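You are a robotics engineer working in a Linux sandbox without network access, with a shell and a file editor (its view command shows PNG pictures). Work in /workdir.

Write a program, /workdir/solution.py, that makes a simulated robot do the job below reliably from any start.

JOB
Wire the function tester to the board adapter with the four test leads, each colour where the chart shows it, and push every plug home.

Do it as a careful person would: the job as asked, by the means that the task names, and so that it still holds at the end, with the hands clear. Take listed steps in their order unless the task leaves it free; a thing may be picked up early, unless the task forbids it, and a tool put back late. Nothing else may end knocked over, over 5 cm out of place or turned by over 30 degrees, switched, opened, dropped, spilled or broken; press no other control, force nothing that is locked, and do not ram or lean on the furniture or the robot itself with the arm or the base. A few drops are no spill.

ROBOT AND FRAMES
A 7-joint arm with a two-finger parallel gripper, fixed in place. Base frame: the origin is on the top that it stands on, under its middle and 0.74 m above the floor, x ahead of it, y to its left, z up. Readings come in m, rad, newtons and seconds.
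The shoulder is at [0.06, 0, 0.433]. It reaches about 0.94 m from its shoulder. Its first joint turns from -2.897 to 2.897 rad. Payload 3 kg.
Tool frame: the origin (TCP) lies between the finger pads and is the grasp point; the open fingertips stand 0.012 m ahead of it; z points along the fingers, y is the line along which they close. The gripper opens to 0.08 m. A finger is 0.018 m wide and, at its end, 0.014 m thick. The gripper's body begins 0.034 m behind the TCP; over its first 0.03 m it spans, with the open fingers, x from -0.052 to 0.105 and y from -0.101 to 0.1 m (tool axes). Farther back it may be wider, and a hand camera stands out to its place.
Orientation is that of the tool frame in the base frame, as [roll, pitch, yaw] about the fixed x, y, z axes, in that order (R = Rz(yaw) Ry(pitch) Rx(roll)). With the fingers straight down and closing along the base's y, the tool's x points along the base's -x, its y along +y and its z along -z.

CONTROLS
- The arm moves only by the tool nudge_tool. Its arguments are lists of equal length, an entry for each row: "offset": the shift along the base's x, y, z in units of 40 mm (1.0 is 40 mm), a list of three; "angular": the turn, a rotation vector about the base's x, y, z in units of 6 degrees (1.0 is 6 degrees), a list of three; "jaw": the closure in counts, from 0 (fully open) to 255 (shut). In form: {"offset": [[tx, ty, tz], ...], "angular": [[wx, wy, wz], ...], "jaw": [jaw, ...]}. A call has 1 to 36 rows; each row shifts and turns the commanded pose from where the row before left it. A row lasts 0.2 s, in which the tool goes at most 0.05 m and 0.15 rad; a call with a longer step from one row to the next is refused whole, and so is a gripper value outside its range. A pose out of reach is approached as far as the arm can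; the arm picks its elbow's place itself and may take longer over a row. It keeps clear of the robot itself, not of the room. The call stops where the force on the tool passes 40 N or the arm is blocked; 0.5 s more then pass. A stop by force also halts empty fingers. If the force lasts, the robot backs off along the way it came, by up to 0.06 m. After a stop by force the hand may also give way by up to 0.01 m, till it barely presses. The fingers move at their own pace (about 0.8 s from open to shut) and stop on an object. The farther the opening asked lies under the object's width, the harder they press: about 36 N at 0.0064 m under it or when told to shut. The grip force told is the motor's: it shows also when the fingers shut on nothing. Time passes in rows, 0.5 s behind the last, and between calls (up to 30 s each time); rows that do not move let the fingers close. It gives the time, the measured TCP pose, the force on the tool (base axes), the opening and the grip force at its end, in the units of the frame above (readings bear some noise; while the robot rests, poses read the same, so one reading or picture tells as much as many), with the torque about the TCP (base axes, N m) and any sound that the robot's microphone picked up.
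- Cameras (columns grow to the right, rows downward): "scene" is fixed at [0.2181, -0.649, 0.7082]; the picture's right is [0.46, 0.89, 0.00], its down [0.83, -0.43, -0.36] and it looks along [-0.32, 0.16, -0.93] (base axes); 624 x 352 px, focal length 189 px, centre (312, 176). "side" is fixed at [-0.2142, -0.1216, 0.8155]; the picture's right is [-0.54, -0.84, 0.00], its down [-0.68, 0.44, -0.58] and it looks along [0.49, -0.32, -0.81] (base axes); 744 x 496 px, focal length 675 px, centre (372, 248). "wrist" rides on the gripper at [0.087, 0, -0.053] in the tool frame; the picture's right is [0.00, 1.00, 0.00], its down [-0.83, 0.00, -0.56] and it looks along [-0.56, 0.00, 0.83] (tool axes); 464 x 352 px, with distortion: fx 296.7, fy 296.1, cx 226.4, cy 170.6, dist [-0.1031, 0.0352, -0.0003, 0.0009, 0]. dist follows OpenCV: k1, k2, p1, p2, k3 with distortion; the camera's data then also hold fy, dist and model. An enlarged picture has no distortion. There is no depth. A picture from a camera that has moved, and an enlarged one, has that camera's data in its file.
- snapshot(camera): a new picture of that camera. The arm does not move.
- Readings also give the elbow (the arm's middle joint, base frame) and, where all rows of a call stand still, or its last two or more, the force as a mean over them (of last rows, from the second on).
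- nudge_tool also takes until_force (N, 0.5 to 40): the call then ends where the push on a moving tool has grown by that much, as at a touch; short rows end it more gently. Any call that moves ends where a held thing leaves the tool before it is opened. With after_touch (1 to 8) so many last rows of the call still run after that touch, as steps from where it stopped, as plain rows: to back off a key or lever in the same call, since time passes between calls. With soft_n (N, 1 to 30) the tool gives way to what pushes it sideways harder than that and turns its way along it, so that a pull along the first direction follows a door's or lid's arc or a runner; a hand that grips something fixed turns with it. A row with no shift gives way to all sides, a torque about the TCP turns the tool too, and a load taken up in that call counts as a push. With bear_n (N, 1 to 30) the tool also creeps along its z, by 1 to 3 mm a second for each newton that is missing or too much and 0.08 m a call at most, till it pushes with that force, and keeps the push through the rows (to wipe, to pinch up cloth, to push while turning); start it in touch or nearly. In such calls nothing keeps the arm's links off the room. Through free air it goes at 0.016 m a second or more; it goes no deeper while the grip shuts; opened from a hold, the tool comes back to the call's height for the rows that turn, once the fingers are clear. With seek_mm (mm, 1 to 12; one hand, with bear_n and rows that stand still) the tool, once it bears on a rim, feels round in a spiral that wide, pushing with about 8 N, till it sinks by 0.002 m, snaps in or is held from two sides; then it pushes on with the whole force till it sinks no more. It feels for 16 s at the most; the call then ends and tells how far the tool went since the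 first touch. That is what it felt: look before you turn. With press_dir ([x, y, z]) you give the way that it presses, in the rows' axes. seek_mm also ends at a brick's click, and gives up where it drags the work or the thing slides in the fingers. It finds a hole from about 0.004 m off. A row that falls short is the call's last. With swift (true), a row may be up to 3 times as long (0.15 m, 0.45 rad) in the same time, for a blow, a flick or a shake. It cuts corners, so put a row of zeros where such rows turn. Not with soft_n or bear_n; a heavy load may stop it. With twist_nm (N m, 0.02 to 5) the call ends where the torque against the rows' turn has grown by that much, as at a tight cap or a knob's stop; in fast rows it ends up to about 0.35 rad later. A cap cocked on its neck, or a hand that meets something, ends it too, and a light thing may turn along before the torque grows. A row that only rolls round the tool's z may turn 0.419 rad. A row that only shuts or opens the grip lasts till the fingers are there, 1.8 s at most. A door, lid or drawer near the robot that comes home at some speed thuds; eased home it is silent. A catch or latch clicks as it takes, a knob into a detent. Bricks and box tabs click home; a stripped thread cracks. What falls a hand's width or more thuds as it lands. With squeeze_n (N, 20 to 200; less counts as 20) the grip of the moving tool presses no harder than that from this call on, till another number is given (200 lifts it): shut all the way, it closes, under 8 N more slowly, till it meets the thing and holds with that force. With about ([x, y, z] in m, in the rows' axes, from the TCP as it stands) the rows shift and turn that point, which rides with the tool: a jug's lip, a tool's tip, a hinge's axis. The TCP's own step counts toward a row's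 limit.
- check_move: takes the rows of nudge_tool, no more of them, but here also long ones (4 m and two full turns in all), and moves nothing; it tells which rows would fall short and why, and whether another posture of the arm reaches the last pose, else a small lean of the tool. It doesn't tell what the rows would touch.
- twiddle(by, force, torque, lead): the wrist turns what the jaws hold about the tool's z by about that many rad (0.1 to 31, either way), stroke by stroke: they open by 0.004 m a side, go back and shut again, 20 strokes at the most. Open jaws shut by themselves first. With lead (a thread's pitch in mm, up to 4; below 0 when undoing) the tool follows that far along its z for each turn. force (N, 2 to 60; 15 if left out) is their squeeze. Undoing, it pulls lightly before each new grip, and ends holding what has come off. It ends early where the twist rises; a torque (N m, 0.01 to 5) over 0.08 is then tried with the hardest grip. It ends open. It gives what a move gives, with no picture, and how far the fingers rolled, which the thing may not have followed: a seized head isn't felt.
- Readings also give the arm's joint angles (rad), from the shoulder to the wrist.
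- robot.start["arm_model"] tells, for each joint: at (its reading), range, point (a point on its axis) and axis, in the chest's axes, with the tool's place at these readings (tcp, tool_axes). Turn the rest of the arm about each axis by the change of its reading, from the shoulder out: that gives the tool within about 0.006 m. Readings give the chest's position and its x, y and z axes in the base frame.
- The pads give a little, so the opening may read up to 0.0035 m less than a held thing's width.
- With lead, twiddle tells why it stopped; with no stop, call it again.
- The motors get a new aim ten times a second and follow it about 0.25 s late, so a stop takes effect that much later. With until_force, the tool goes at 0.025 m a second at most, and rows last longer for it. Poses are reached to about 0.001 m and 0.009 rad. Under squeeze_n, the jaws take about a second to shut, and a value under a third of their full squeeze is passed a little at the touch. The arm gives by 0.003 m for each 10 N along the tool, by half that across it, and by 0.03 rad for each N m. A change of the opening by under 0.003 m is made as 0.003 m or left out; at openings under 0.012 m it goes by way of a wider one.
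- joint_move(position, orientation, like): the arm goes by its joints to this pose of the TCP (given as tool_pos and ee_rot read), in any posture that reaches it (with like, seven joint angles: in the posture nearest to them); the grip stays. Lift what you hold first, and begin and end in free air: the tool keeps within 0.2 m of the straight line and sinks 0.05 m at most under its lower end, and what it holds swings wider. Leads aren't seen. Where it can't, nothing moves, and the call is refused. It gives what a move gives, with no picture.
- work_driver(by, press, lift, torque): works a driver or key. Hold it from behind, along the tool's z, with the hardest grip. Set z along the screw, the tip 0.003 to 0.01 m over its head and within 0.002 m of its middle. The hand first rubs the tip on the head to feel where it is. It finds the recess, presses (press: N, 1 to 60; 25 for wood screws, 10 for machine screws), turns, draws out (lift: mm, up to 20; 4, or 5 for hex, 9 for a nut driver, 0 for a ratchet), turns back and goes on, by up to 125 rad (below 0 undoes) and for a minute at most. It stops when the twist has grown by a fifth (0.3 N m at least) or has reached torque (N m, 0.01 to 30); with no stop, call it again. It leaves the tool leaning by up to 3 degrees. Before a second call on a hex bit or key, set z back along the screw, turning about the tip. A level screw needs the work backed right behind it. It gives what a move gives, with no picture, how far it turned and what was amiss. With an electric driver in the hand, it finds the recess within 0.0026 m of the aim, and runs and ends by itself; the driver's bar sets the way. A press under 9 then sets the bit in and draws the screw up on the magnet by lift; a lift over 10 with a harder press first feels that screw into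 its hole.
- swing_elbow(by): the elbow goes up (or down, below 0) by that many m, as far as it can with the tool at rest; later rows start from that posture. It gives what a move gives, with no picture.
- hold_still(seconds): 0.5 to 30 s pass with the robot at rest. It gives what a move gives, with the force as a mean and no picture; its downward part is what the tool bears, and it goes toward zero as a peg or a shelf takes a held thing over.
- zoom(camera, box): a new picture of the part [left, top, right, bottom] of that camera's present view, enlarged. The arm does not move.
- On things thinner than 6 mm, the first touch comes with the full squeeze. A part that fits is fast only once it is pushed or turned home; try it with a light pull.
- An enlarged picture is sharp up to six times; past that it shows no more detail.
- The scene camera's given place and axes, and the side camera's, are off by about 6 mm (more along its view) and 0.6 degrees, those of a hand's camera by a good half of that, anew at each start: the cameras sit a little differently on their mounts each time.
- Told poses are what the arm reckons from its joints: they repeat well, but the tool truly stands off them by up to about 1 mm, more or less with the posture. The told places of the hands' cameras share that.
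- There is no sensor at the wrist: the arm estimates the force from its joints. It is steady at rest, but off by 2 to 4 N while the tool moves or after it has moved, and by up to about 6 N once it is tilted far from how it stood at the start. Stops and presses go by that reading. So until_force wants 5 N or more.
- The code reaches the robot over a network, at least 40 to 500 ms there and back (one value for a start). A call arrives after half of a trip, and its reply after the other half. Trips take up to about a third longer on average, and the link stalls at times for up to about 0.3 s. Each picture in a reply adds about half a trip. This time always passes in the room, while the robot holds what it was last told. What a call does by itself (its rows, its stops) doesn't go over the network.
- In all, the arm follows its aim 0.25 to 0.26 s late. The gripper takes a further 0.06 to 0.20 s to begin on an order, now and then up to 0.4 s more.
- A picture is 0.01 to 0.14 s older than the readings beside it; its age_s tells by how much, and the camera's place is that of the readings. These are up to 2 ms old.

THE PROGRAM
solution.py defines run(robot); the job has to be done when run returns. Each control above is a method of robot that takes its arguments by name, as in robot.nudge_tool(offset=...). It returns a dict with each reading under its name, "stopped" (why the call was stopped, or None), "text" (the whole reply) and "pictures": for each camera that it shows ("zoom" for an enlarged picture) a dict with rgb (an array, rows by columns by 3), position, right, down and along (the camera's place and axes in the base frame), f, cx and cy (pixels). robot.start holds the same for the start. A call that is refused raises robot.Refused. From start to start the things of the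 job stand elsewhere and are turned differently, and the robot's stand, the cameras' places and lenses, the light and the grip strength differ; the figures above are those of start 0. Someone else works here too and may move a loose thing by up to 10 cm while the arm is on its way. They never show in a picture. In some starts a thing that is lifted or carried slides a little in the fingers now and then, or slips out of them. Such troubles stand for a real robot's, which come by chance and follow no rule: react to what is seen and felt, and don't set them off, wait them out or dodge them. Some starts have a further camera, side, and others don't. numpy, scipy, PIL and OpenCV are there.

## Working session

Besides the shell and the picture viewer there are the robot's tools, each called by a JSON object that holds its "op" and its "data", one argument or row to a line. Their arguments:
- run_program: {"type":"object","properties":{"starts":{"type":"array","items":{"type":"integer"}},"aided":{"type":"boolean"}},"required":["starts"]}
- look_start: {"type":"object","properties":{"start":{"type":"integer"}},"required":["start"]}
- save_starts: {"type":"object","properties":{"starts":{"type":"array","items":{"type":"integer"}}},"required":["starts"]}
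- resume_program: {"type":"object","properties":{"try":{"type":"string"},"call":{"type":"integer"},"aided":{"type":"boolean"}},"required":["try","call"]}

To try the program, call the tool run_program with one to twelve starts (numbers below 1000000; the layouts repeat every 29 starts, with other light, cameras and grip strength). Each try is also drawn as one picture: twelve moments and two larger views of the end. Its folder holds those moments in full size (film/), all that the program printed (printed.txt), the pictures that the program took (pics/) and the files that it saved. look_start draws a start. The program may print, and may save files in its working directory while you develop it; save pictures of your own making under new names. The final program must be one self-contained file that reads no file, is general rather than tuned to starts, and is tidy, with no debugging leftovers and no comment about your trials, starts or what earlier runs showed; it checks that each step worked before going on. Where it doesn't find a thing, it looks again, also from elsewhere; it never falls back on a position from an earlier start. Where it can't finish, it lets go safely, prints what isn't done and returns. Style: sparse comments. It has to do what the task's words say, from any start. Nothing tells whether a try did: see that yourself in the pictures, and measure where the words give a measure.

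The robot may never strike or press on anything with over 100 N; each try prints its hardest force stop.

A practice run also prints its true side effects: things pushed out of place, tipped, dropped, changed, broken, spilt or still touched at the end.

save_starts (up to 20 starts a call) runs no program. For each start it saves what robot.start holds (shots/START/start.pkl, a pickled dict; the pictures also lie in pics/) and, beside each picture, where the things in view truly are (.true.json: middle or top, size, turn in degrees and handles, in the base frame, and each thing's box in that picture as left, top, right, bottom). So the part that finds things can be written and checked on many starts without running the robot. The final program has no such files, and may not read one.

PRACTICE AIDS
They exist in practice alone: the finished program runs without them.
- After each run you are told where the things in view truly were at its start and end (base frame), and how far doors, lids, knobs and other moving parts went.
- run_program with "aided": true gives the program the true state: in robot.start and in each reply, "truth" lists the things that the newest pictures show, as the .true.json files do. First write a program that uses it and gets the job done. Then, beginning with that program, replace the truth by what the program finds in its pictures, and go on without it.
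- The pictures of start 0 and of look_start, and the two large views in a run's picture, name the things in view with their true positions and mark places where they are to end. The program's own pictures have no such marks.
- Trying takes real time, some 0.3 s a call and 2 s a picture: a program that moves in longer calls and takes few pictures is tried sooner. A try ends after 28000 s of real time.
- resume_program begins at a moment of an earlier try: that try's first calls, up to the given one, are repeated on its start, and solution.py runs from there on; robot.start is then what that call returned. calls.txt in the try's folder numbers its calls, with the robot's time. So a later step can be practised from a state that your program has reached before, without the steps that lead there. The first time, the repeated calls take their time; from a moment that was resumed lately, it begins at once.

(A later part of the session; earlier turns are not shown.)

View /workdir/v/scene_a.png

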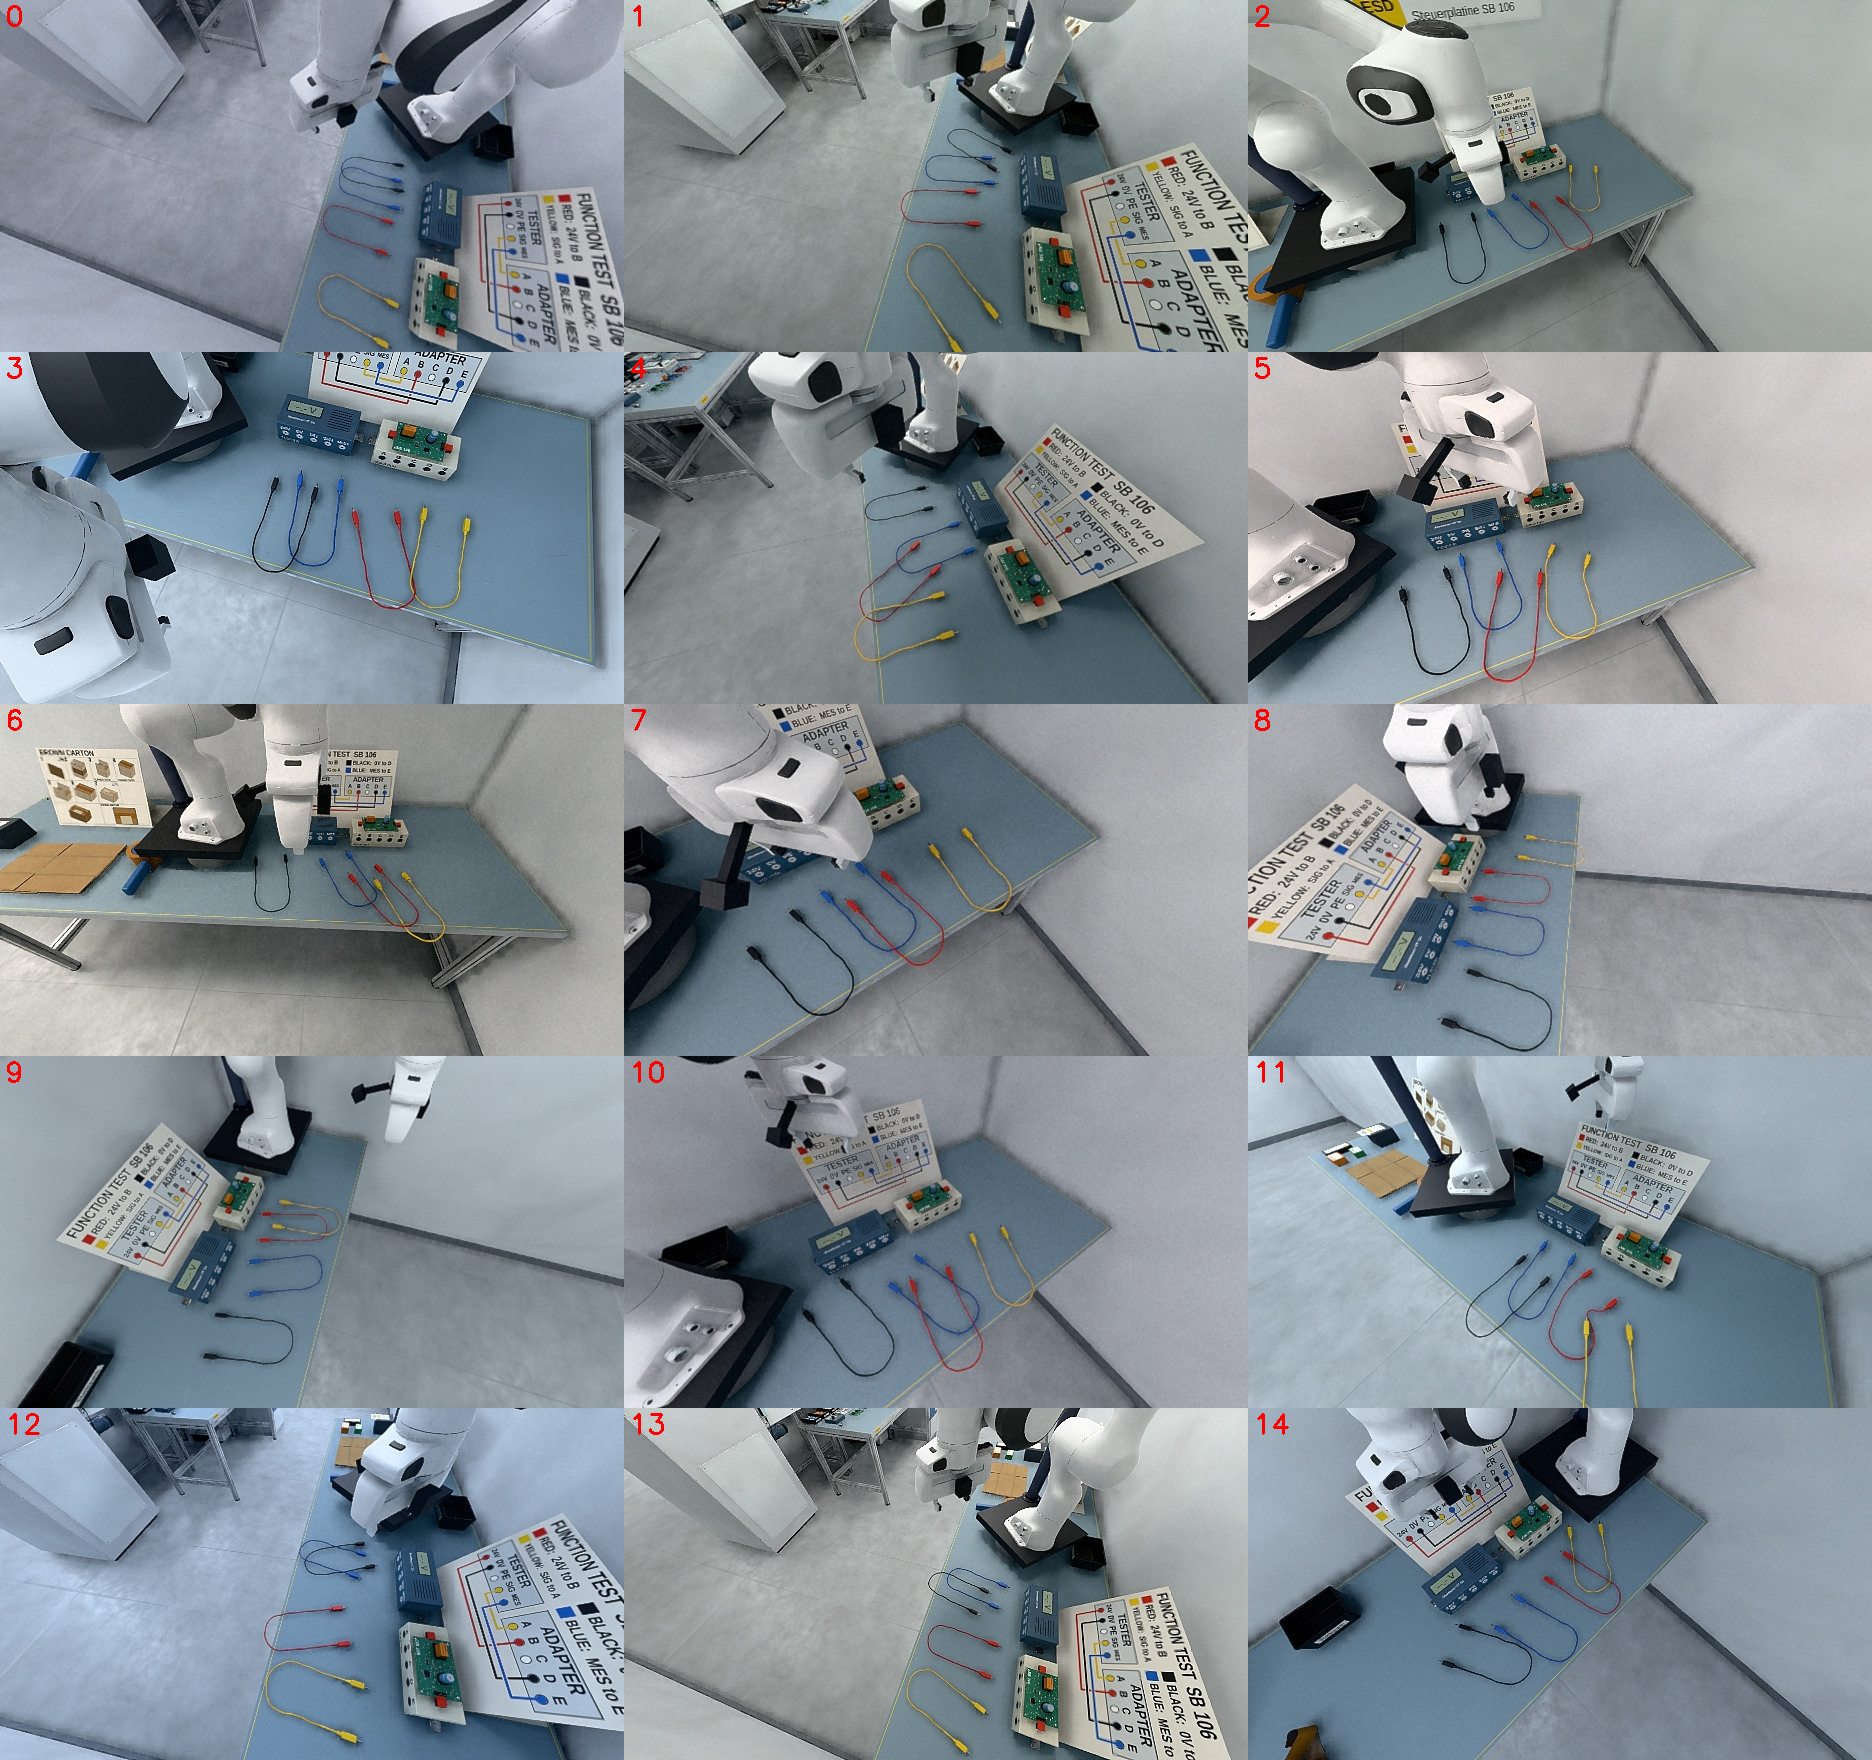

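View /workdir/v/wr_a.png

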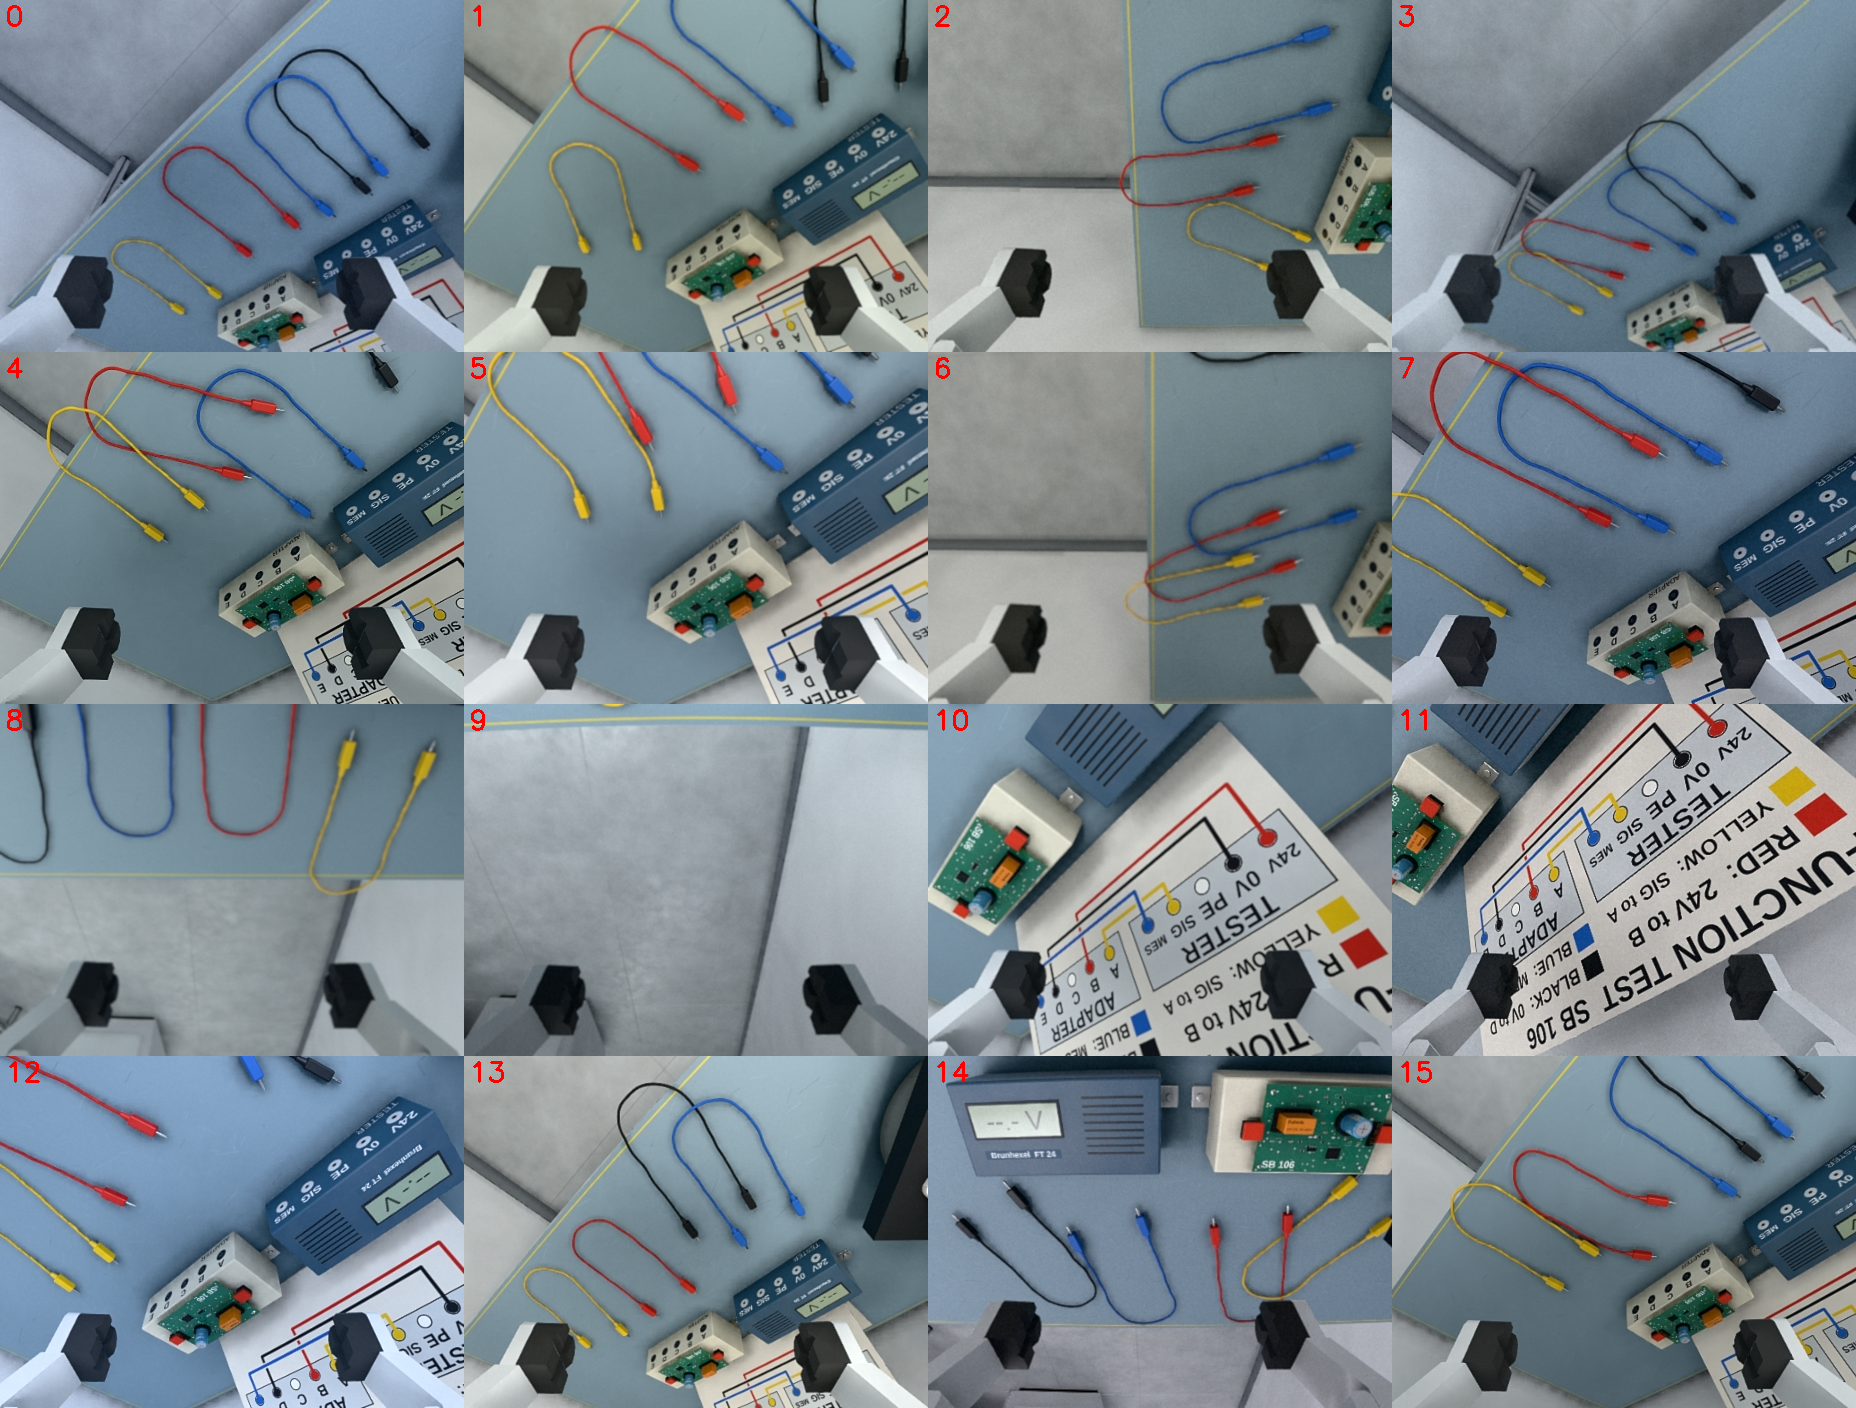

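View /workdir/v/side_a.png

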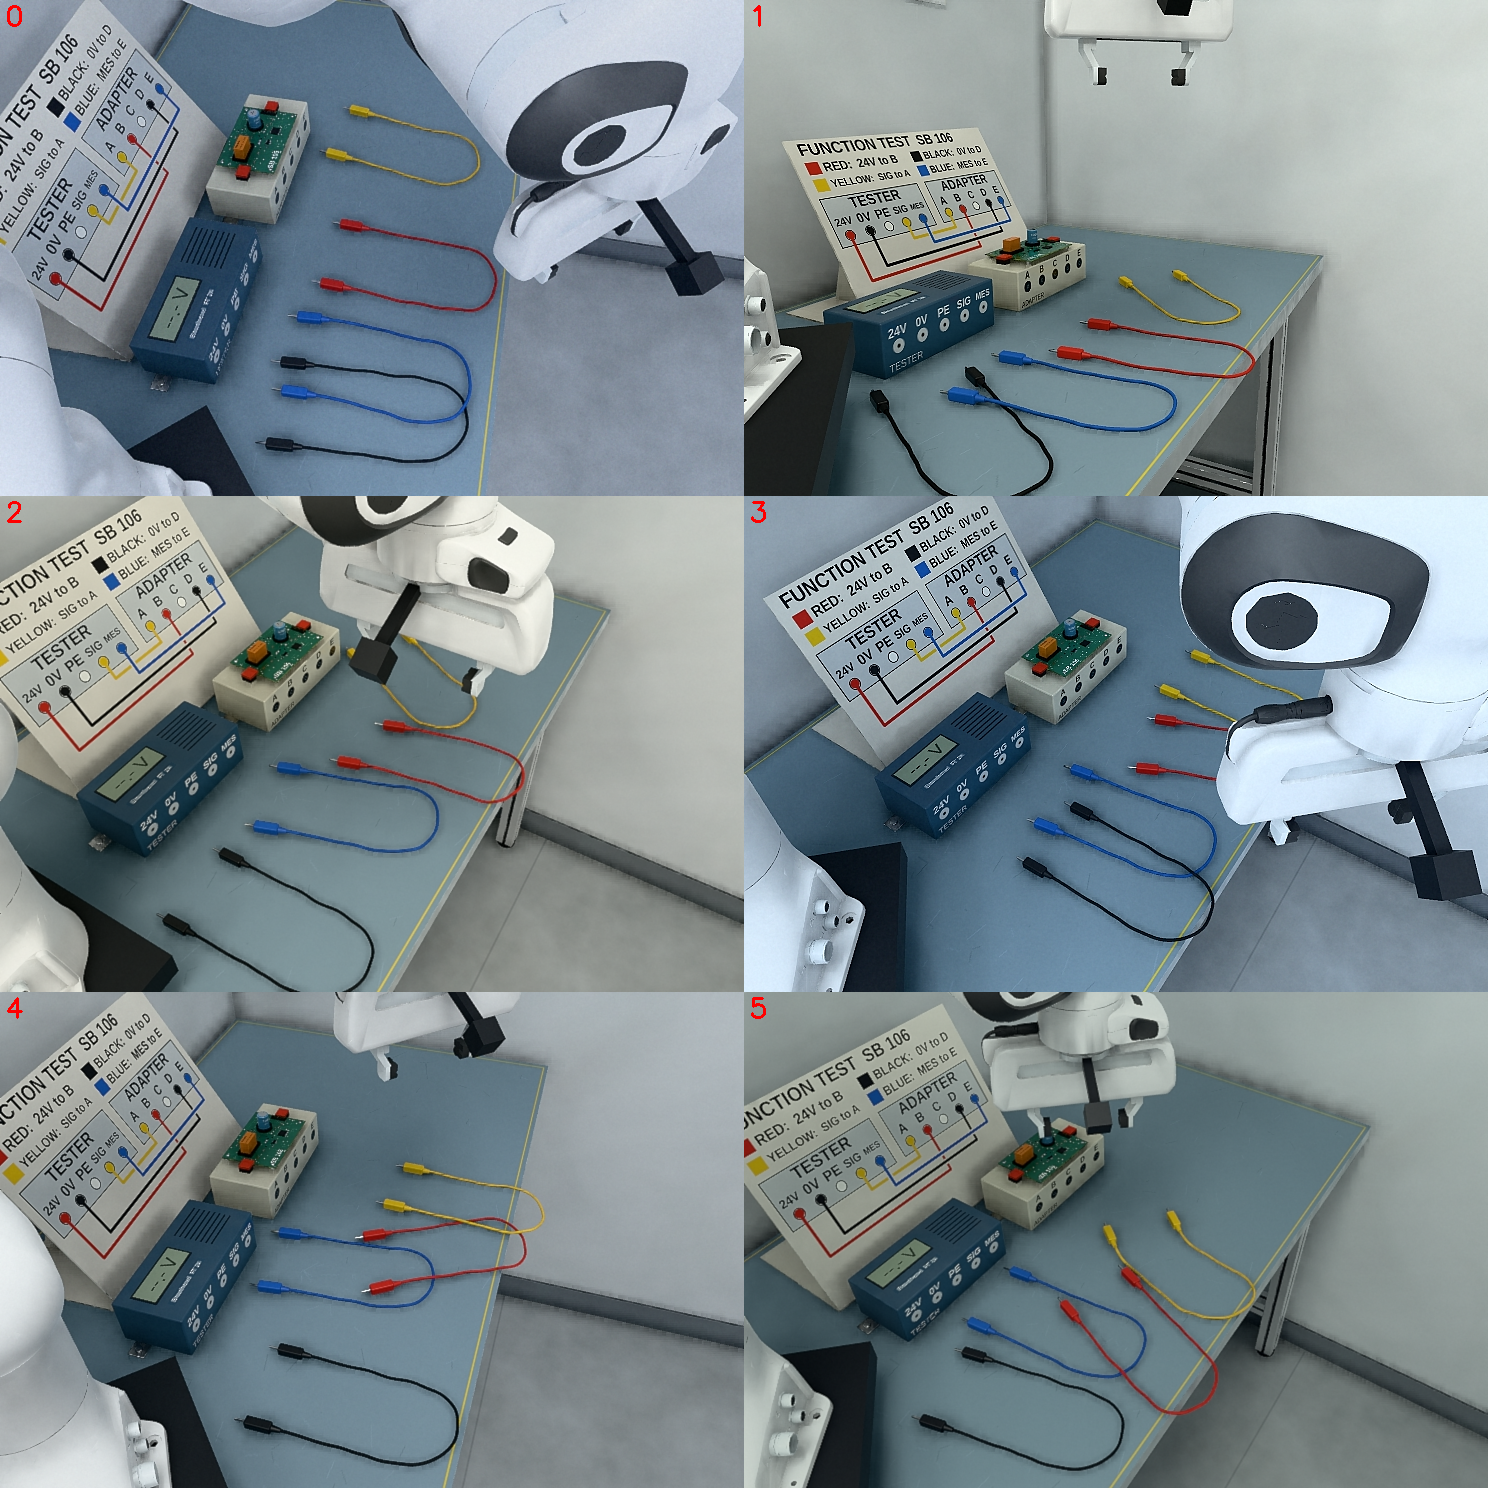

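View /workdir/v/scene_b.png

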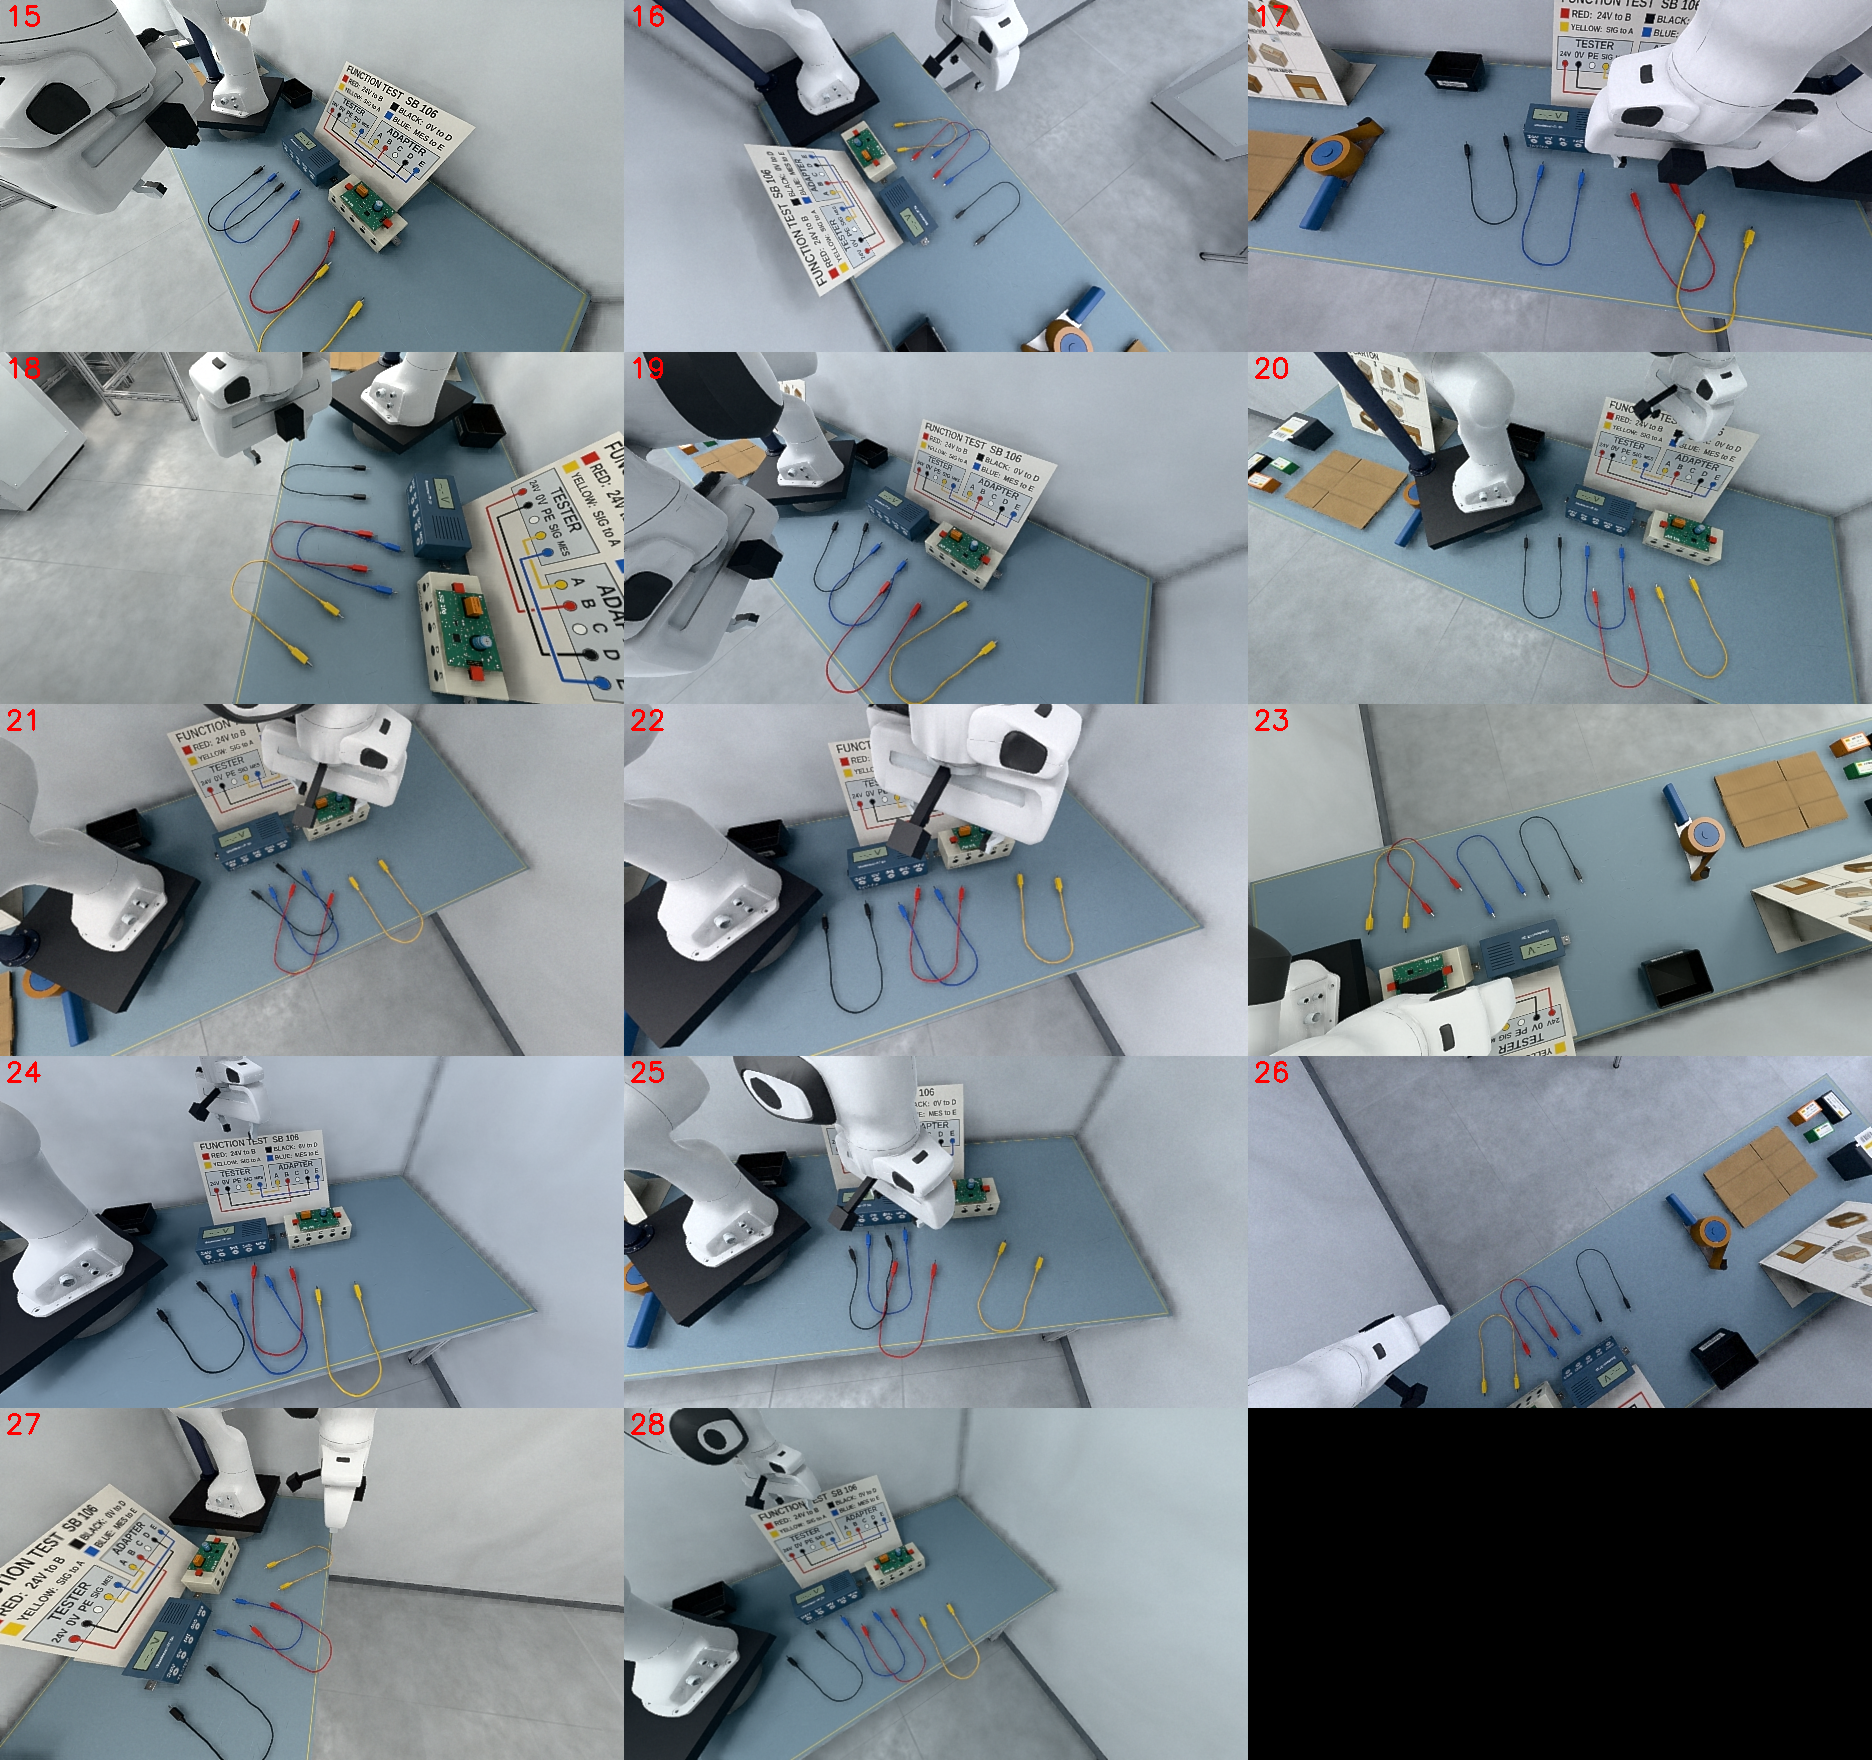

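```bash
cd /workdir; python3 -c "
import json,glob,numpy as np
for s in range(29):
    T={}
    for f in glob.glob(f'shots/{s}/pics/*.true.json'):
        for t in json.load(open(f))['things']:
            T[(t['name'],tuple(t['centre']))]=t
    print(s,' '.join(f\"{k[0].split()[0][:3]}({k[1][0]:.2f},{k[1][1]:.2f},{k[1][2]*1000:.0f},{t['yaw']:.0f})\" for k,t in sorted(T.items()) if 'plug' in k[0]), set(k[0] for k in T if 'test' not in k[0]))
"
```

```text
0 bla(0.10,-0.18,7,-40) bla(0.19,-0.25,7,-40) blu(0.15,-0.23,7,-42) blu(0.23,-0.30,7,-40) red(0.26,-0.36,7,-46) red(0.34,-0.44,7,-46) yel(0.48,-0.49,7,-53) yel(0.55,-0.58,7,-53) set()
1 bla(0.15,-0.15,7,-73) bla(0.18,-0.25,7,-73) blu(0.14,-0.24,7,-38) blu(0.22,-0.30,7,-38) red(0.22,-0.38,7,-36) red(0.31,-0.44,7,-36) yel(0.49,-0.55,7,-84) yel(0.50,-0.66,7,-84) set()
2 bla(0.21,-0.06,7,2) bla(0.32,-0.05,7,2) blu(0.38,-0.06,7,19) blu(0.48,-0.03,7,19) red(0.54,-0.10,7,17) red(0.64,-0.12,7,19) yel(0.75,0.03,7,-26) yel(0.85,-0.03,7,-28) set()
3 bla(0.14,-0.28,7,-44) bla(0.22,-0.36,7,-44) blu(0.21,-0.30,7,-36) blu(0.30,-0.37,7,-36) red(0.28,-0.47,7,-19) red(0.38,-0.52,7,-23) yel(0.45,-0.54,7,-44) yel(0.52,-0.62,7,-45) set()
4 bla(0.08,-0.19,7,-44) bla(0.16,-0.27,7,-44) blu(0.28,-0.28,7,-38) blu(0.36,-0.35,7,-38) red(0.20,-0.42,7,-12) red(0.30,-0.46,7,-16) yel(0.34,-0.52,7,-46) yel(0.41,-0.60,7,-45) set()
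5 bla(0.08,-0.18,7,-30) bla(0.17,-0.24,7,-30) blu(0.22,-0.25,7,-37) blu(0.31,-0.32,7,-37) red(0.23,-0.38,7,-65) red(0.27,-0.48,7,-65) yel(0.37,-0.47,7,-83) yel(0.38,-0.57,7,-83) {'wiring chart'}
6 bla(0.17,-0.07,7,12) bla(0.28,-0.04,7,12) blu(0.41,-0.06,7,24) blu(0.52,-0.02,7,24) red(0.52,-0.14,7,28) red(0.62,-0.08,7,28) yel(0.60,-0.16,7,20) yel(0.71,-0.12,7,20) set()
7 bla(0.06,-0.24,7,-25) bla(0.16,-0.29,7,-25) blu(0.23,-0.34,7,-29) blu(0.32,-0.39,7,-29) red(0.22,-0.41,7,-28) red(0.31,-0.46,7,-30) yel(0.42,-0.56,7,-45) yel(0.50,-0.64,7,-45) set()
8 bla(0.14,-0.71,7,80) bla(0.16,-0.60,7,80) blu(0.10,-0.53,7,86) blu(0.11,-0.42,7,86) red(0.10,-0.39,7,90) red(0.10,-0.28,7,90) yel(0.21,-0.20,7,85) yel(0.22,-0.09,7,85) set()
9 bla(0.11,-0.66,7,101) bla(0.13,-0.77,7,101) blu(0.14,-0.47,7,114) blu(0.18,-0.57,7,114) red(0.11,-0.28,7,105) red(0.14,-0.38,7,107) yel(0.16,-0.21,7,96) yel(0.17,-0.32,7,95) set()
10 bla(0.11,-0.16,7,-29) bla(0.20,-0.21,7,-29) blu(0.22,-0.35,7,-25) blu(0.32,-0.39,7,-25) red(0.24,-0.40,7,-57) red(0.30,-0.49,7,-60) yel(0.43,-0.55,7,-64) yel(0.47,-0.65,7,-64) {'wiring chart'}
11 bla(0.15,-0.32,7,-52) bla(0.21,-0.41,7,-53) blu(0.23,-0.28,7,-39) blu(0.31,-0.35,7,-39) red(0.35,-0.40,7,-65) red(0.39,-0.50,7,-65) yel(0.30,-0.55,7,-15) yel(0.41,-0.58,7,-16) {'wiring chart'}
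12 bla(0.09,-0.20,7,-30) bla(0.19,-0.25,7,-24) blu(0.13,-0.24,7,-57) blu(0.19,-0.33,7,-58) red(0.25,-0.45,7,-30) red(0.35,-0.50,7,-30) yel(0.45,-0.54,7,-52) yel(0.51,-0.63,7,-52) {'wiring chart'}
13 bla(0.14,-0.29,7,-58) bla(0.19,-0.39,7,-58) blu(0.15,-0.21,7,-55) blu(0.21,-0.30,7,-55) red(0.33,-0.39,7,-50) red(0.40,-0.47,7,-50) yel(0.47,-0.54,7,-62) yel(0.52,-0.64,7,-62) set()
14 bla(0.12,-0.63,7,118) bla(0.17,-0.73,7,118) blu(0.16,-0.45,7,107) blu(0.19,-0.56,7,107) red(0.16,-0.24,7,101) red(0.18,-0.34,7,102) yel(0.10,-0.17,7,53) yel(0.17,-0.08,7,52) {'wiring chart'}
15 bla(0.15,-0.26,7,-33) bla(0.24,-0.32,7,-33) blu(0.21,-0.28,7,-32) blu(0.30,-0.34,7,-32) red(0.32,-0.44,7,-10) red(0.43,-0.46,7,-10) yel(0.41,-0.55,7,-39) yel(0.50,-0.62,7,-39) set()
16 bla(0.14,-0.65,7,93) bla(0.14,-0.76,7,93) blu(0.18,-0.53,7,93) blu(0.21,-0.41,7,94) red(0.14,-0.37,7,101) red(0.16,-0.48,7,104) yel(0.11,-0.32,7,65) yel(0.16,-0.22,7,66) set()
17 bla(0.04,-0.70,7,112) bla(0.09,-0.80,7,112) blu(0.13,-0.59,7,85) blu(0.14,-0.48,7,85) red(0.13,-0.24,7,112) red(0.18,-0.34,7,108) yel(0.21,-0.18,9,65) yel(0.24,-0.08,7,64) {'wiring chart'}
18 bla(0.08,-0.20,7,-45) bla(0.15,-0.27,7,-45) blu(0.32,-0.32,7,-61) blu(0.37,-0.42,7,-53) red(0.25,-0.35,7,-50) red(0.30,-0.42,7,-48) yel(0.33,-0.54,7,-76) yel(0.36,-0.64,7,-76) set()
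19 bla(0.10,-0.20,7,-10) bla(0.20,-0.22,7,-10) blu(0.25,-0.31,7,-42) blu(0.33,-0.38,7,-41) red(0.28,-0.44,7,-41) red(0.36,-0.52,7,-41) yel(0.49,-0.53,7,-66) yel(0.53,-0.63,7,-66) set()
20 bla(0.06,-0.19,7,-23) bla(0.16,-0.23,7,-23) blu(0.23,-0.29,7,-28) blu(0.33,-0.34,7,-28) red(0.19,-0.43,7,-17) red(0.29,-0.47,7,-18) yel(0.37,-0.50,7,-11) yel(0.47,-0.52,7,-11) {'wiring chart'}
21 bla(0.18,-0.27,7,-16) bla(0.29,-0.30,7,-18) blu(0.21,-0.31,7,-41) blu(0.29,-0.38,7,-39) red(0.24,-0.36,7,-84) red(0.25,-0.48,7,-85) yel(0.33,-0.52,7,-38) yel(0.41,-0.59,7,-38) set()
22 bla(0.10,-0.15,7,-41) bla(0.18,-0.22,7,-41) blu(0.23,-0.30,7,-32) blu(0.32,-0.36,7,-34) red(0.29,-0.31,7,-66) red(0.35,-0.42,7,-70) yel(0.48,-0.55,7,-67) yel(0.52,-0.65,7,-67) set()
23 bla(0.14,-0.63,7,100) bla(0.16,-0.74,7,100) blu(0.13,-0.46,7,108) blu(0.17,-0.56,7,108) red(0.19,-0.28,7,116) red(0.23,-0.38,7,118) yel(0.16,-0.21,7,78) yel(0.19,-0.11,7,76) {'wiring chart'}
24 bla(0.05,-0.19,7,-8) bla(0.16,-0.21,7,-8) blu(0.18,-0.32,7,-29) blu(0.28,-0.36,7,-25) red(0.28,-0.30,7,-52) red(0.33,-0.41,7,-40) yel(0.31,-0.51,7,-51) yel(0.38,-0.59,7,-51) {'wiring chart'}
25 bla(0.17,-0.24,7,-26) bla(0.27,-0.29,7,-29) blu(0.24,-0.24,7,-43) blu(0.32,-0.32,7,-43) red(0.22,-0.37,7,-59) red(0.28,-0.46,7,-60) yel(0.46,-0.57,7,-77) yel(0.49,-0.68,7,-77) set()
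26 bla(0.11,-0.74,7,81) bla(0.13,-0.64,7,81) blu(0.12,-0.44,7,99) blu(0.14,-0.55,7,99) red(0.17,-0.48,7,91) red(0.18,-0.37,7,86) yel(0.10,-0.28,7,64) yel(0.15,-0.18,7,64) set()
27 bla(0.08,-0.70,7,65) bla(0.13,-0.60,7,65) blu(0.12,-0.50,7,82) blu(0.14,-0.39,7,85) red(0.21,-0.48,7,57) red(0.25,-0.39,9,68) yel(0.20,-0.23,7,129) yel(0.27,-0.31,7,129) set()
28 bla(0.10,-0.17,7,-23) bla(0.20,-0.22,7,-27) blu(0.26,-0.28,7,-33) blu(0.30,-0.38,7,-34) red(0.25,-0.36,7,-44) red(0.33,-0.43,7,-42) yel(0.32,-0.54,7,-49) yel(0.40,-0.63,7,-49) {'wiring chart'}
```

```bash
cd /workdir; cat > dev/u.py <<'E'
import pickle, json, glob, numpy as np, cv2
def start(s): return pickle.load(open(f'/workdir/shots/{s}/start.pkl','rb'))
def loadpic(path):
    p=json.load(open(path.replace('.png','.json')))
    for k in('position','right','down','along'): p[k]=np.array(p[k])
    p['rgb']=cv2.imread(path)[...,::-1].copy()
    return p
def proj(p,X):
    d=np.asarray(X,float)-p['position']
    x,y,z=d@p['right'],d@p['down'],d@p['along']
    z=np.where(z>1e-3,z,np.nan);x=x/z;y=y/z
    if p.get('dist') is not None:
        k1,k2,p1,p2,k3=p['dist'];r=x*x+y*y;s=1+k1*r+k2*r*r+k3*r**3
        x,y=x*s+2*p1*x*y+p2*(r+2*x*x),y*s+p1*(r+2*y*y)+2*p2*x*y
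    return np.stack([p['f']*x+p['cx'],p.get('fy',p['f'])*y+p['cy']],-1)
def rect(p,o,a,b,w,h,res):
    i,j=np.meshgrid(np.arange(w),np.arange(h))
    X=np.array(o)+res*(i[...,None]*np.array(a)+j[...,None]*np.array(b))
    uv=np.nan_to_num(proj(p,X),nan=-99).astype(np.float32)
    return cv2.remap(p['rgb'],uv[...,0]-.5,uv[...,1]-.5,cv2.INTER_CUBIC)
def mont(L,c,name,rgb=True):
    L=list(L)
    H=max(x.shape[0] for x in L);W=max(x.shape[1] for x in L)
    L=[np.pad(x if x.ndim==3 else np.dstack([x]*3),((0,H-x.shape[0]),(0,W-x.shape[1]),(0,0))) for x in L]
    while len(L)%c: L.append(np.zeros_like(L[0]))
    m=np.vstack([np.hstack(L[i:i+c]) for i in range(0,len(L),c)])
    cv2.imwrite(name,m[...,::-1] if rgb else m)
E
python3 -c "
import sys;sys.path.insert(0,'dev')
from u import *
L=[]
for s,c in [(0,'side'),(0,'scene'),(8,'side'),(8,'scene')]:
    im=rect(start(s)['pictures'][c],[-.25,.2,0],[1,0,0],[0,-1,0],733,733,.0015)
    for k in range(-2,9):
        x=int((k*.1+.25)/.0015); cv2.line(im,(x,0),(x,732),(255,255,0),1); cv2.putText(im,f'{k/10}',(x,12),0,.4,(255,0,0))
    for k in range(-9,3):
        y=int((.2-k*.1)/.0015); cv2.line(im,(0,y),(732,y),(255,255,0),1); cv2.putText(im,f'{k/10}',(0,y),0,.4,(255,0,0))
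    L.append(im)
mont(L,2,'v/a.png')
"; grep -h -o '{"name": "wiring chart[^}]*}' shots/{5,14,24}/pics/*.true.json
```

```text
{"name": "wiring chart", "centre": [0.506, -0.137, 0.133], "size": [0.42, 0.193, 0.265], "yaw": -46.0, "tilt": 0, "foot_top_z": [0.0, 0.265], "box": [143, 53, 302, 161]}
{"name": "wiring chart", "centre": [0.506, -0.137, 0.133], "size": [0.42, 0.193, 0.265], "yaw": -46.0, "tilt": 0, "foot_top_z": [0.0, 0.265], "box": [0, 12, 275, 320]}
{"name": "wiring chart", "centre": [0.506, -0.137, 0.133], "size": [0.42, 0.193, 0.265], "yaw": -46.0, "tilt": 0, "foot_top_z": [0.0, 0.265], "box": [270, 148, 471, 360]}
{"name": "wiring chart", "centre": [-0.169, -0.395, 0.133], "size": [0.42, 0.193, 0.265], "yaw": 89.0, "tilt": 0, "foot_top_z": [0.0, 0.265], "box": [97, 31, 283, 169]}
{"name": "wiring chart", "centre": [-0.169, -0.395, 0.133], "size": [0.42, 0.193, 0.265], "yaw": 89.0, "tilt": 0, "foot_top_z": [0.0, 0.265], "box": [0, 88, 232, 351]}
{"name": "wiring chart", "centre": [-0.169, -0.395, 0.133], "size": [0.42, 0.193, 0.265], "yaw": 89.0, "tilt": 0, "foot_top_z": [0.0, 0.265], "box": [69, -15, 461, -4]}
{"name": "wiring chart", "centre": [0.547, -0.16, 0.133], "size": [0.42, 0.193, 0.265], "yaw": -45.0, "tilt": 0, "foot_top_z": [0.0, 0.265], "box": [193, 74, 330, 169]}
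{"name": "wiring chart", "centre": [0.547, -0.16, 0.133], "size": [0.42, 0.193, 0.265], "yaw": -45.0, "tilt": 0, "foot_top_z": [0.0, 0.265], "box": [43, 71, 191, 312]}
{"name": "wiring chart", "centre": [0.547, -0.16, 0.133], "size": [0.42, 0.193, 0.265], "yaw": -45.0, "tilt": 0, "foot_top_z": [0.0, 0.265], "box": [112, -17, 468, 358]}
```

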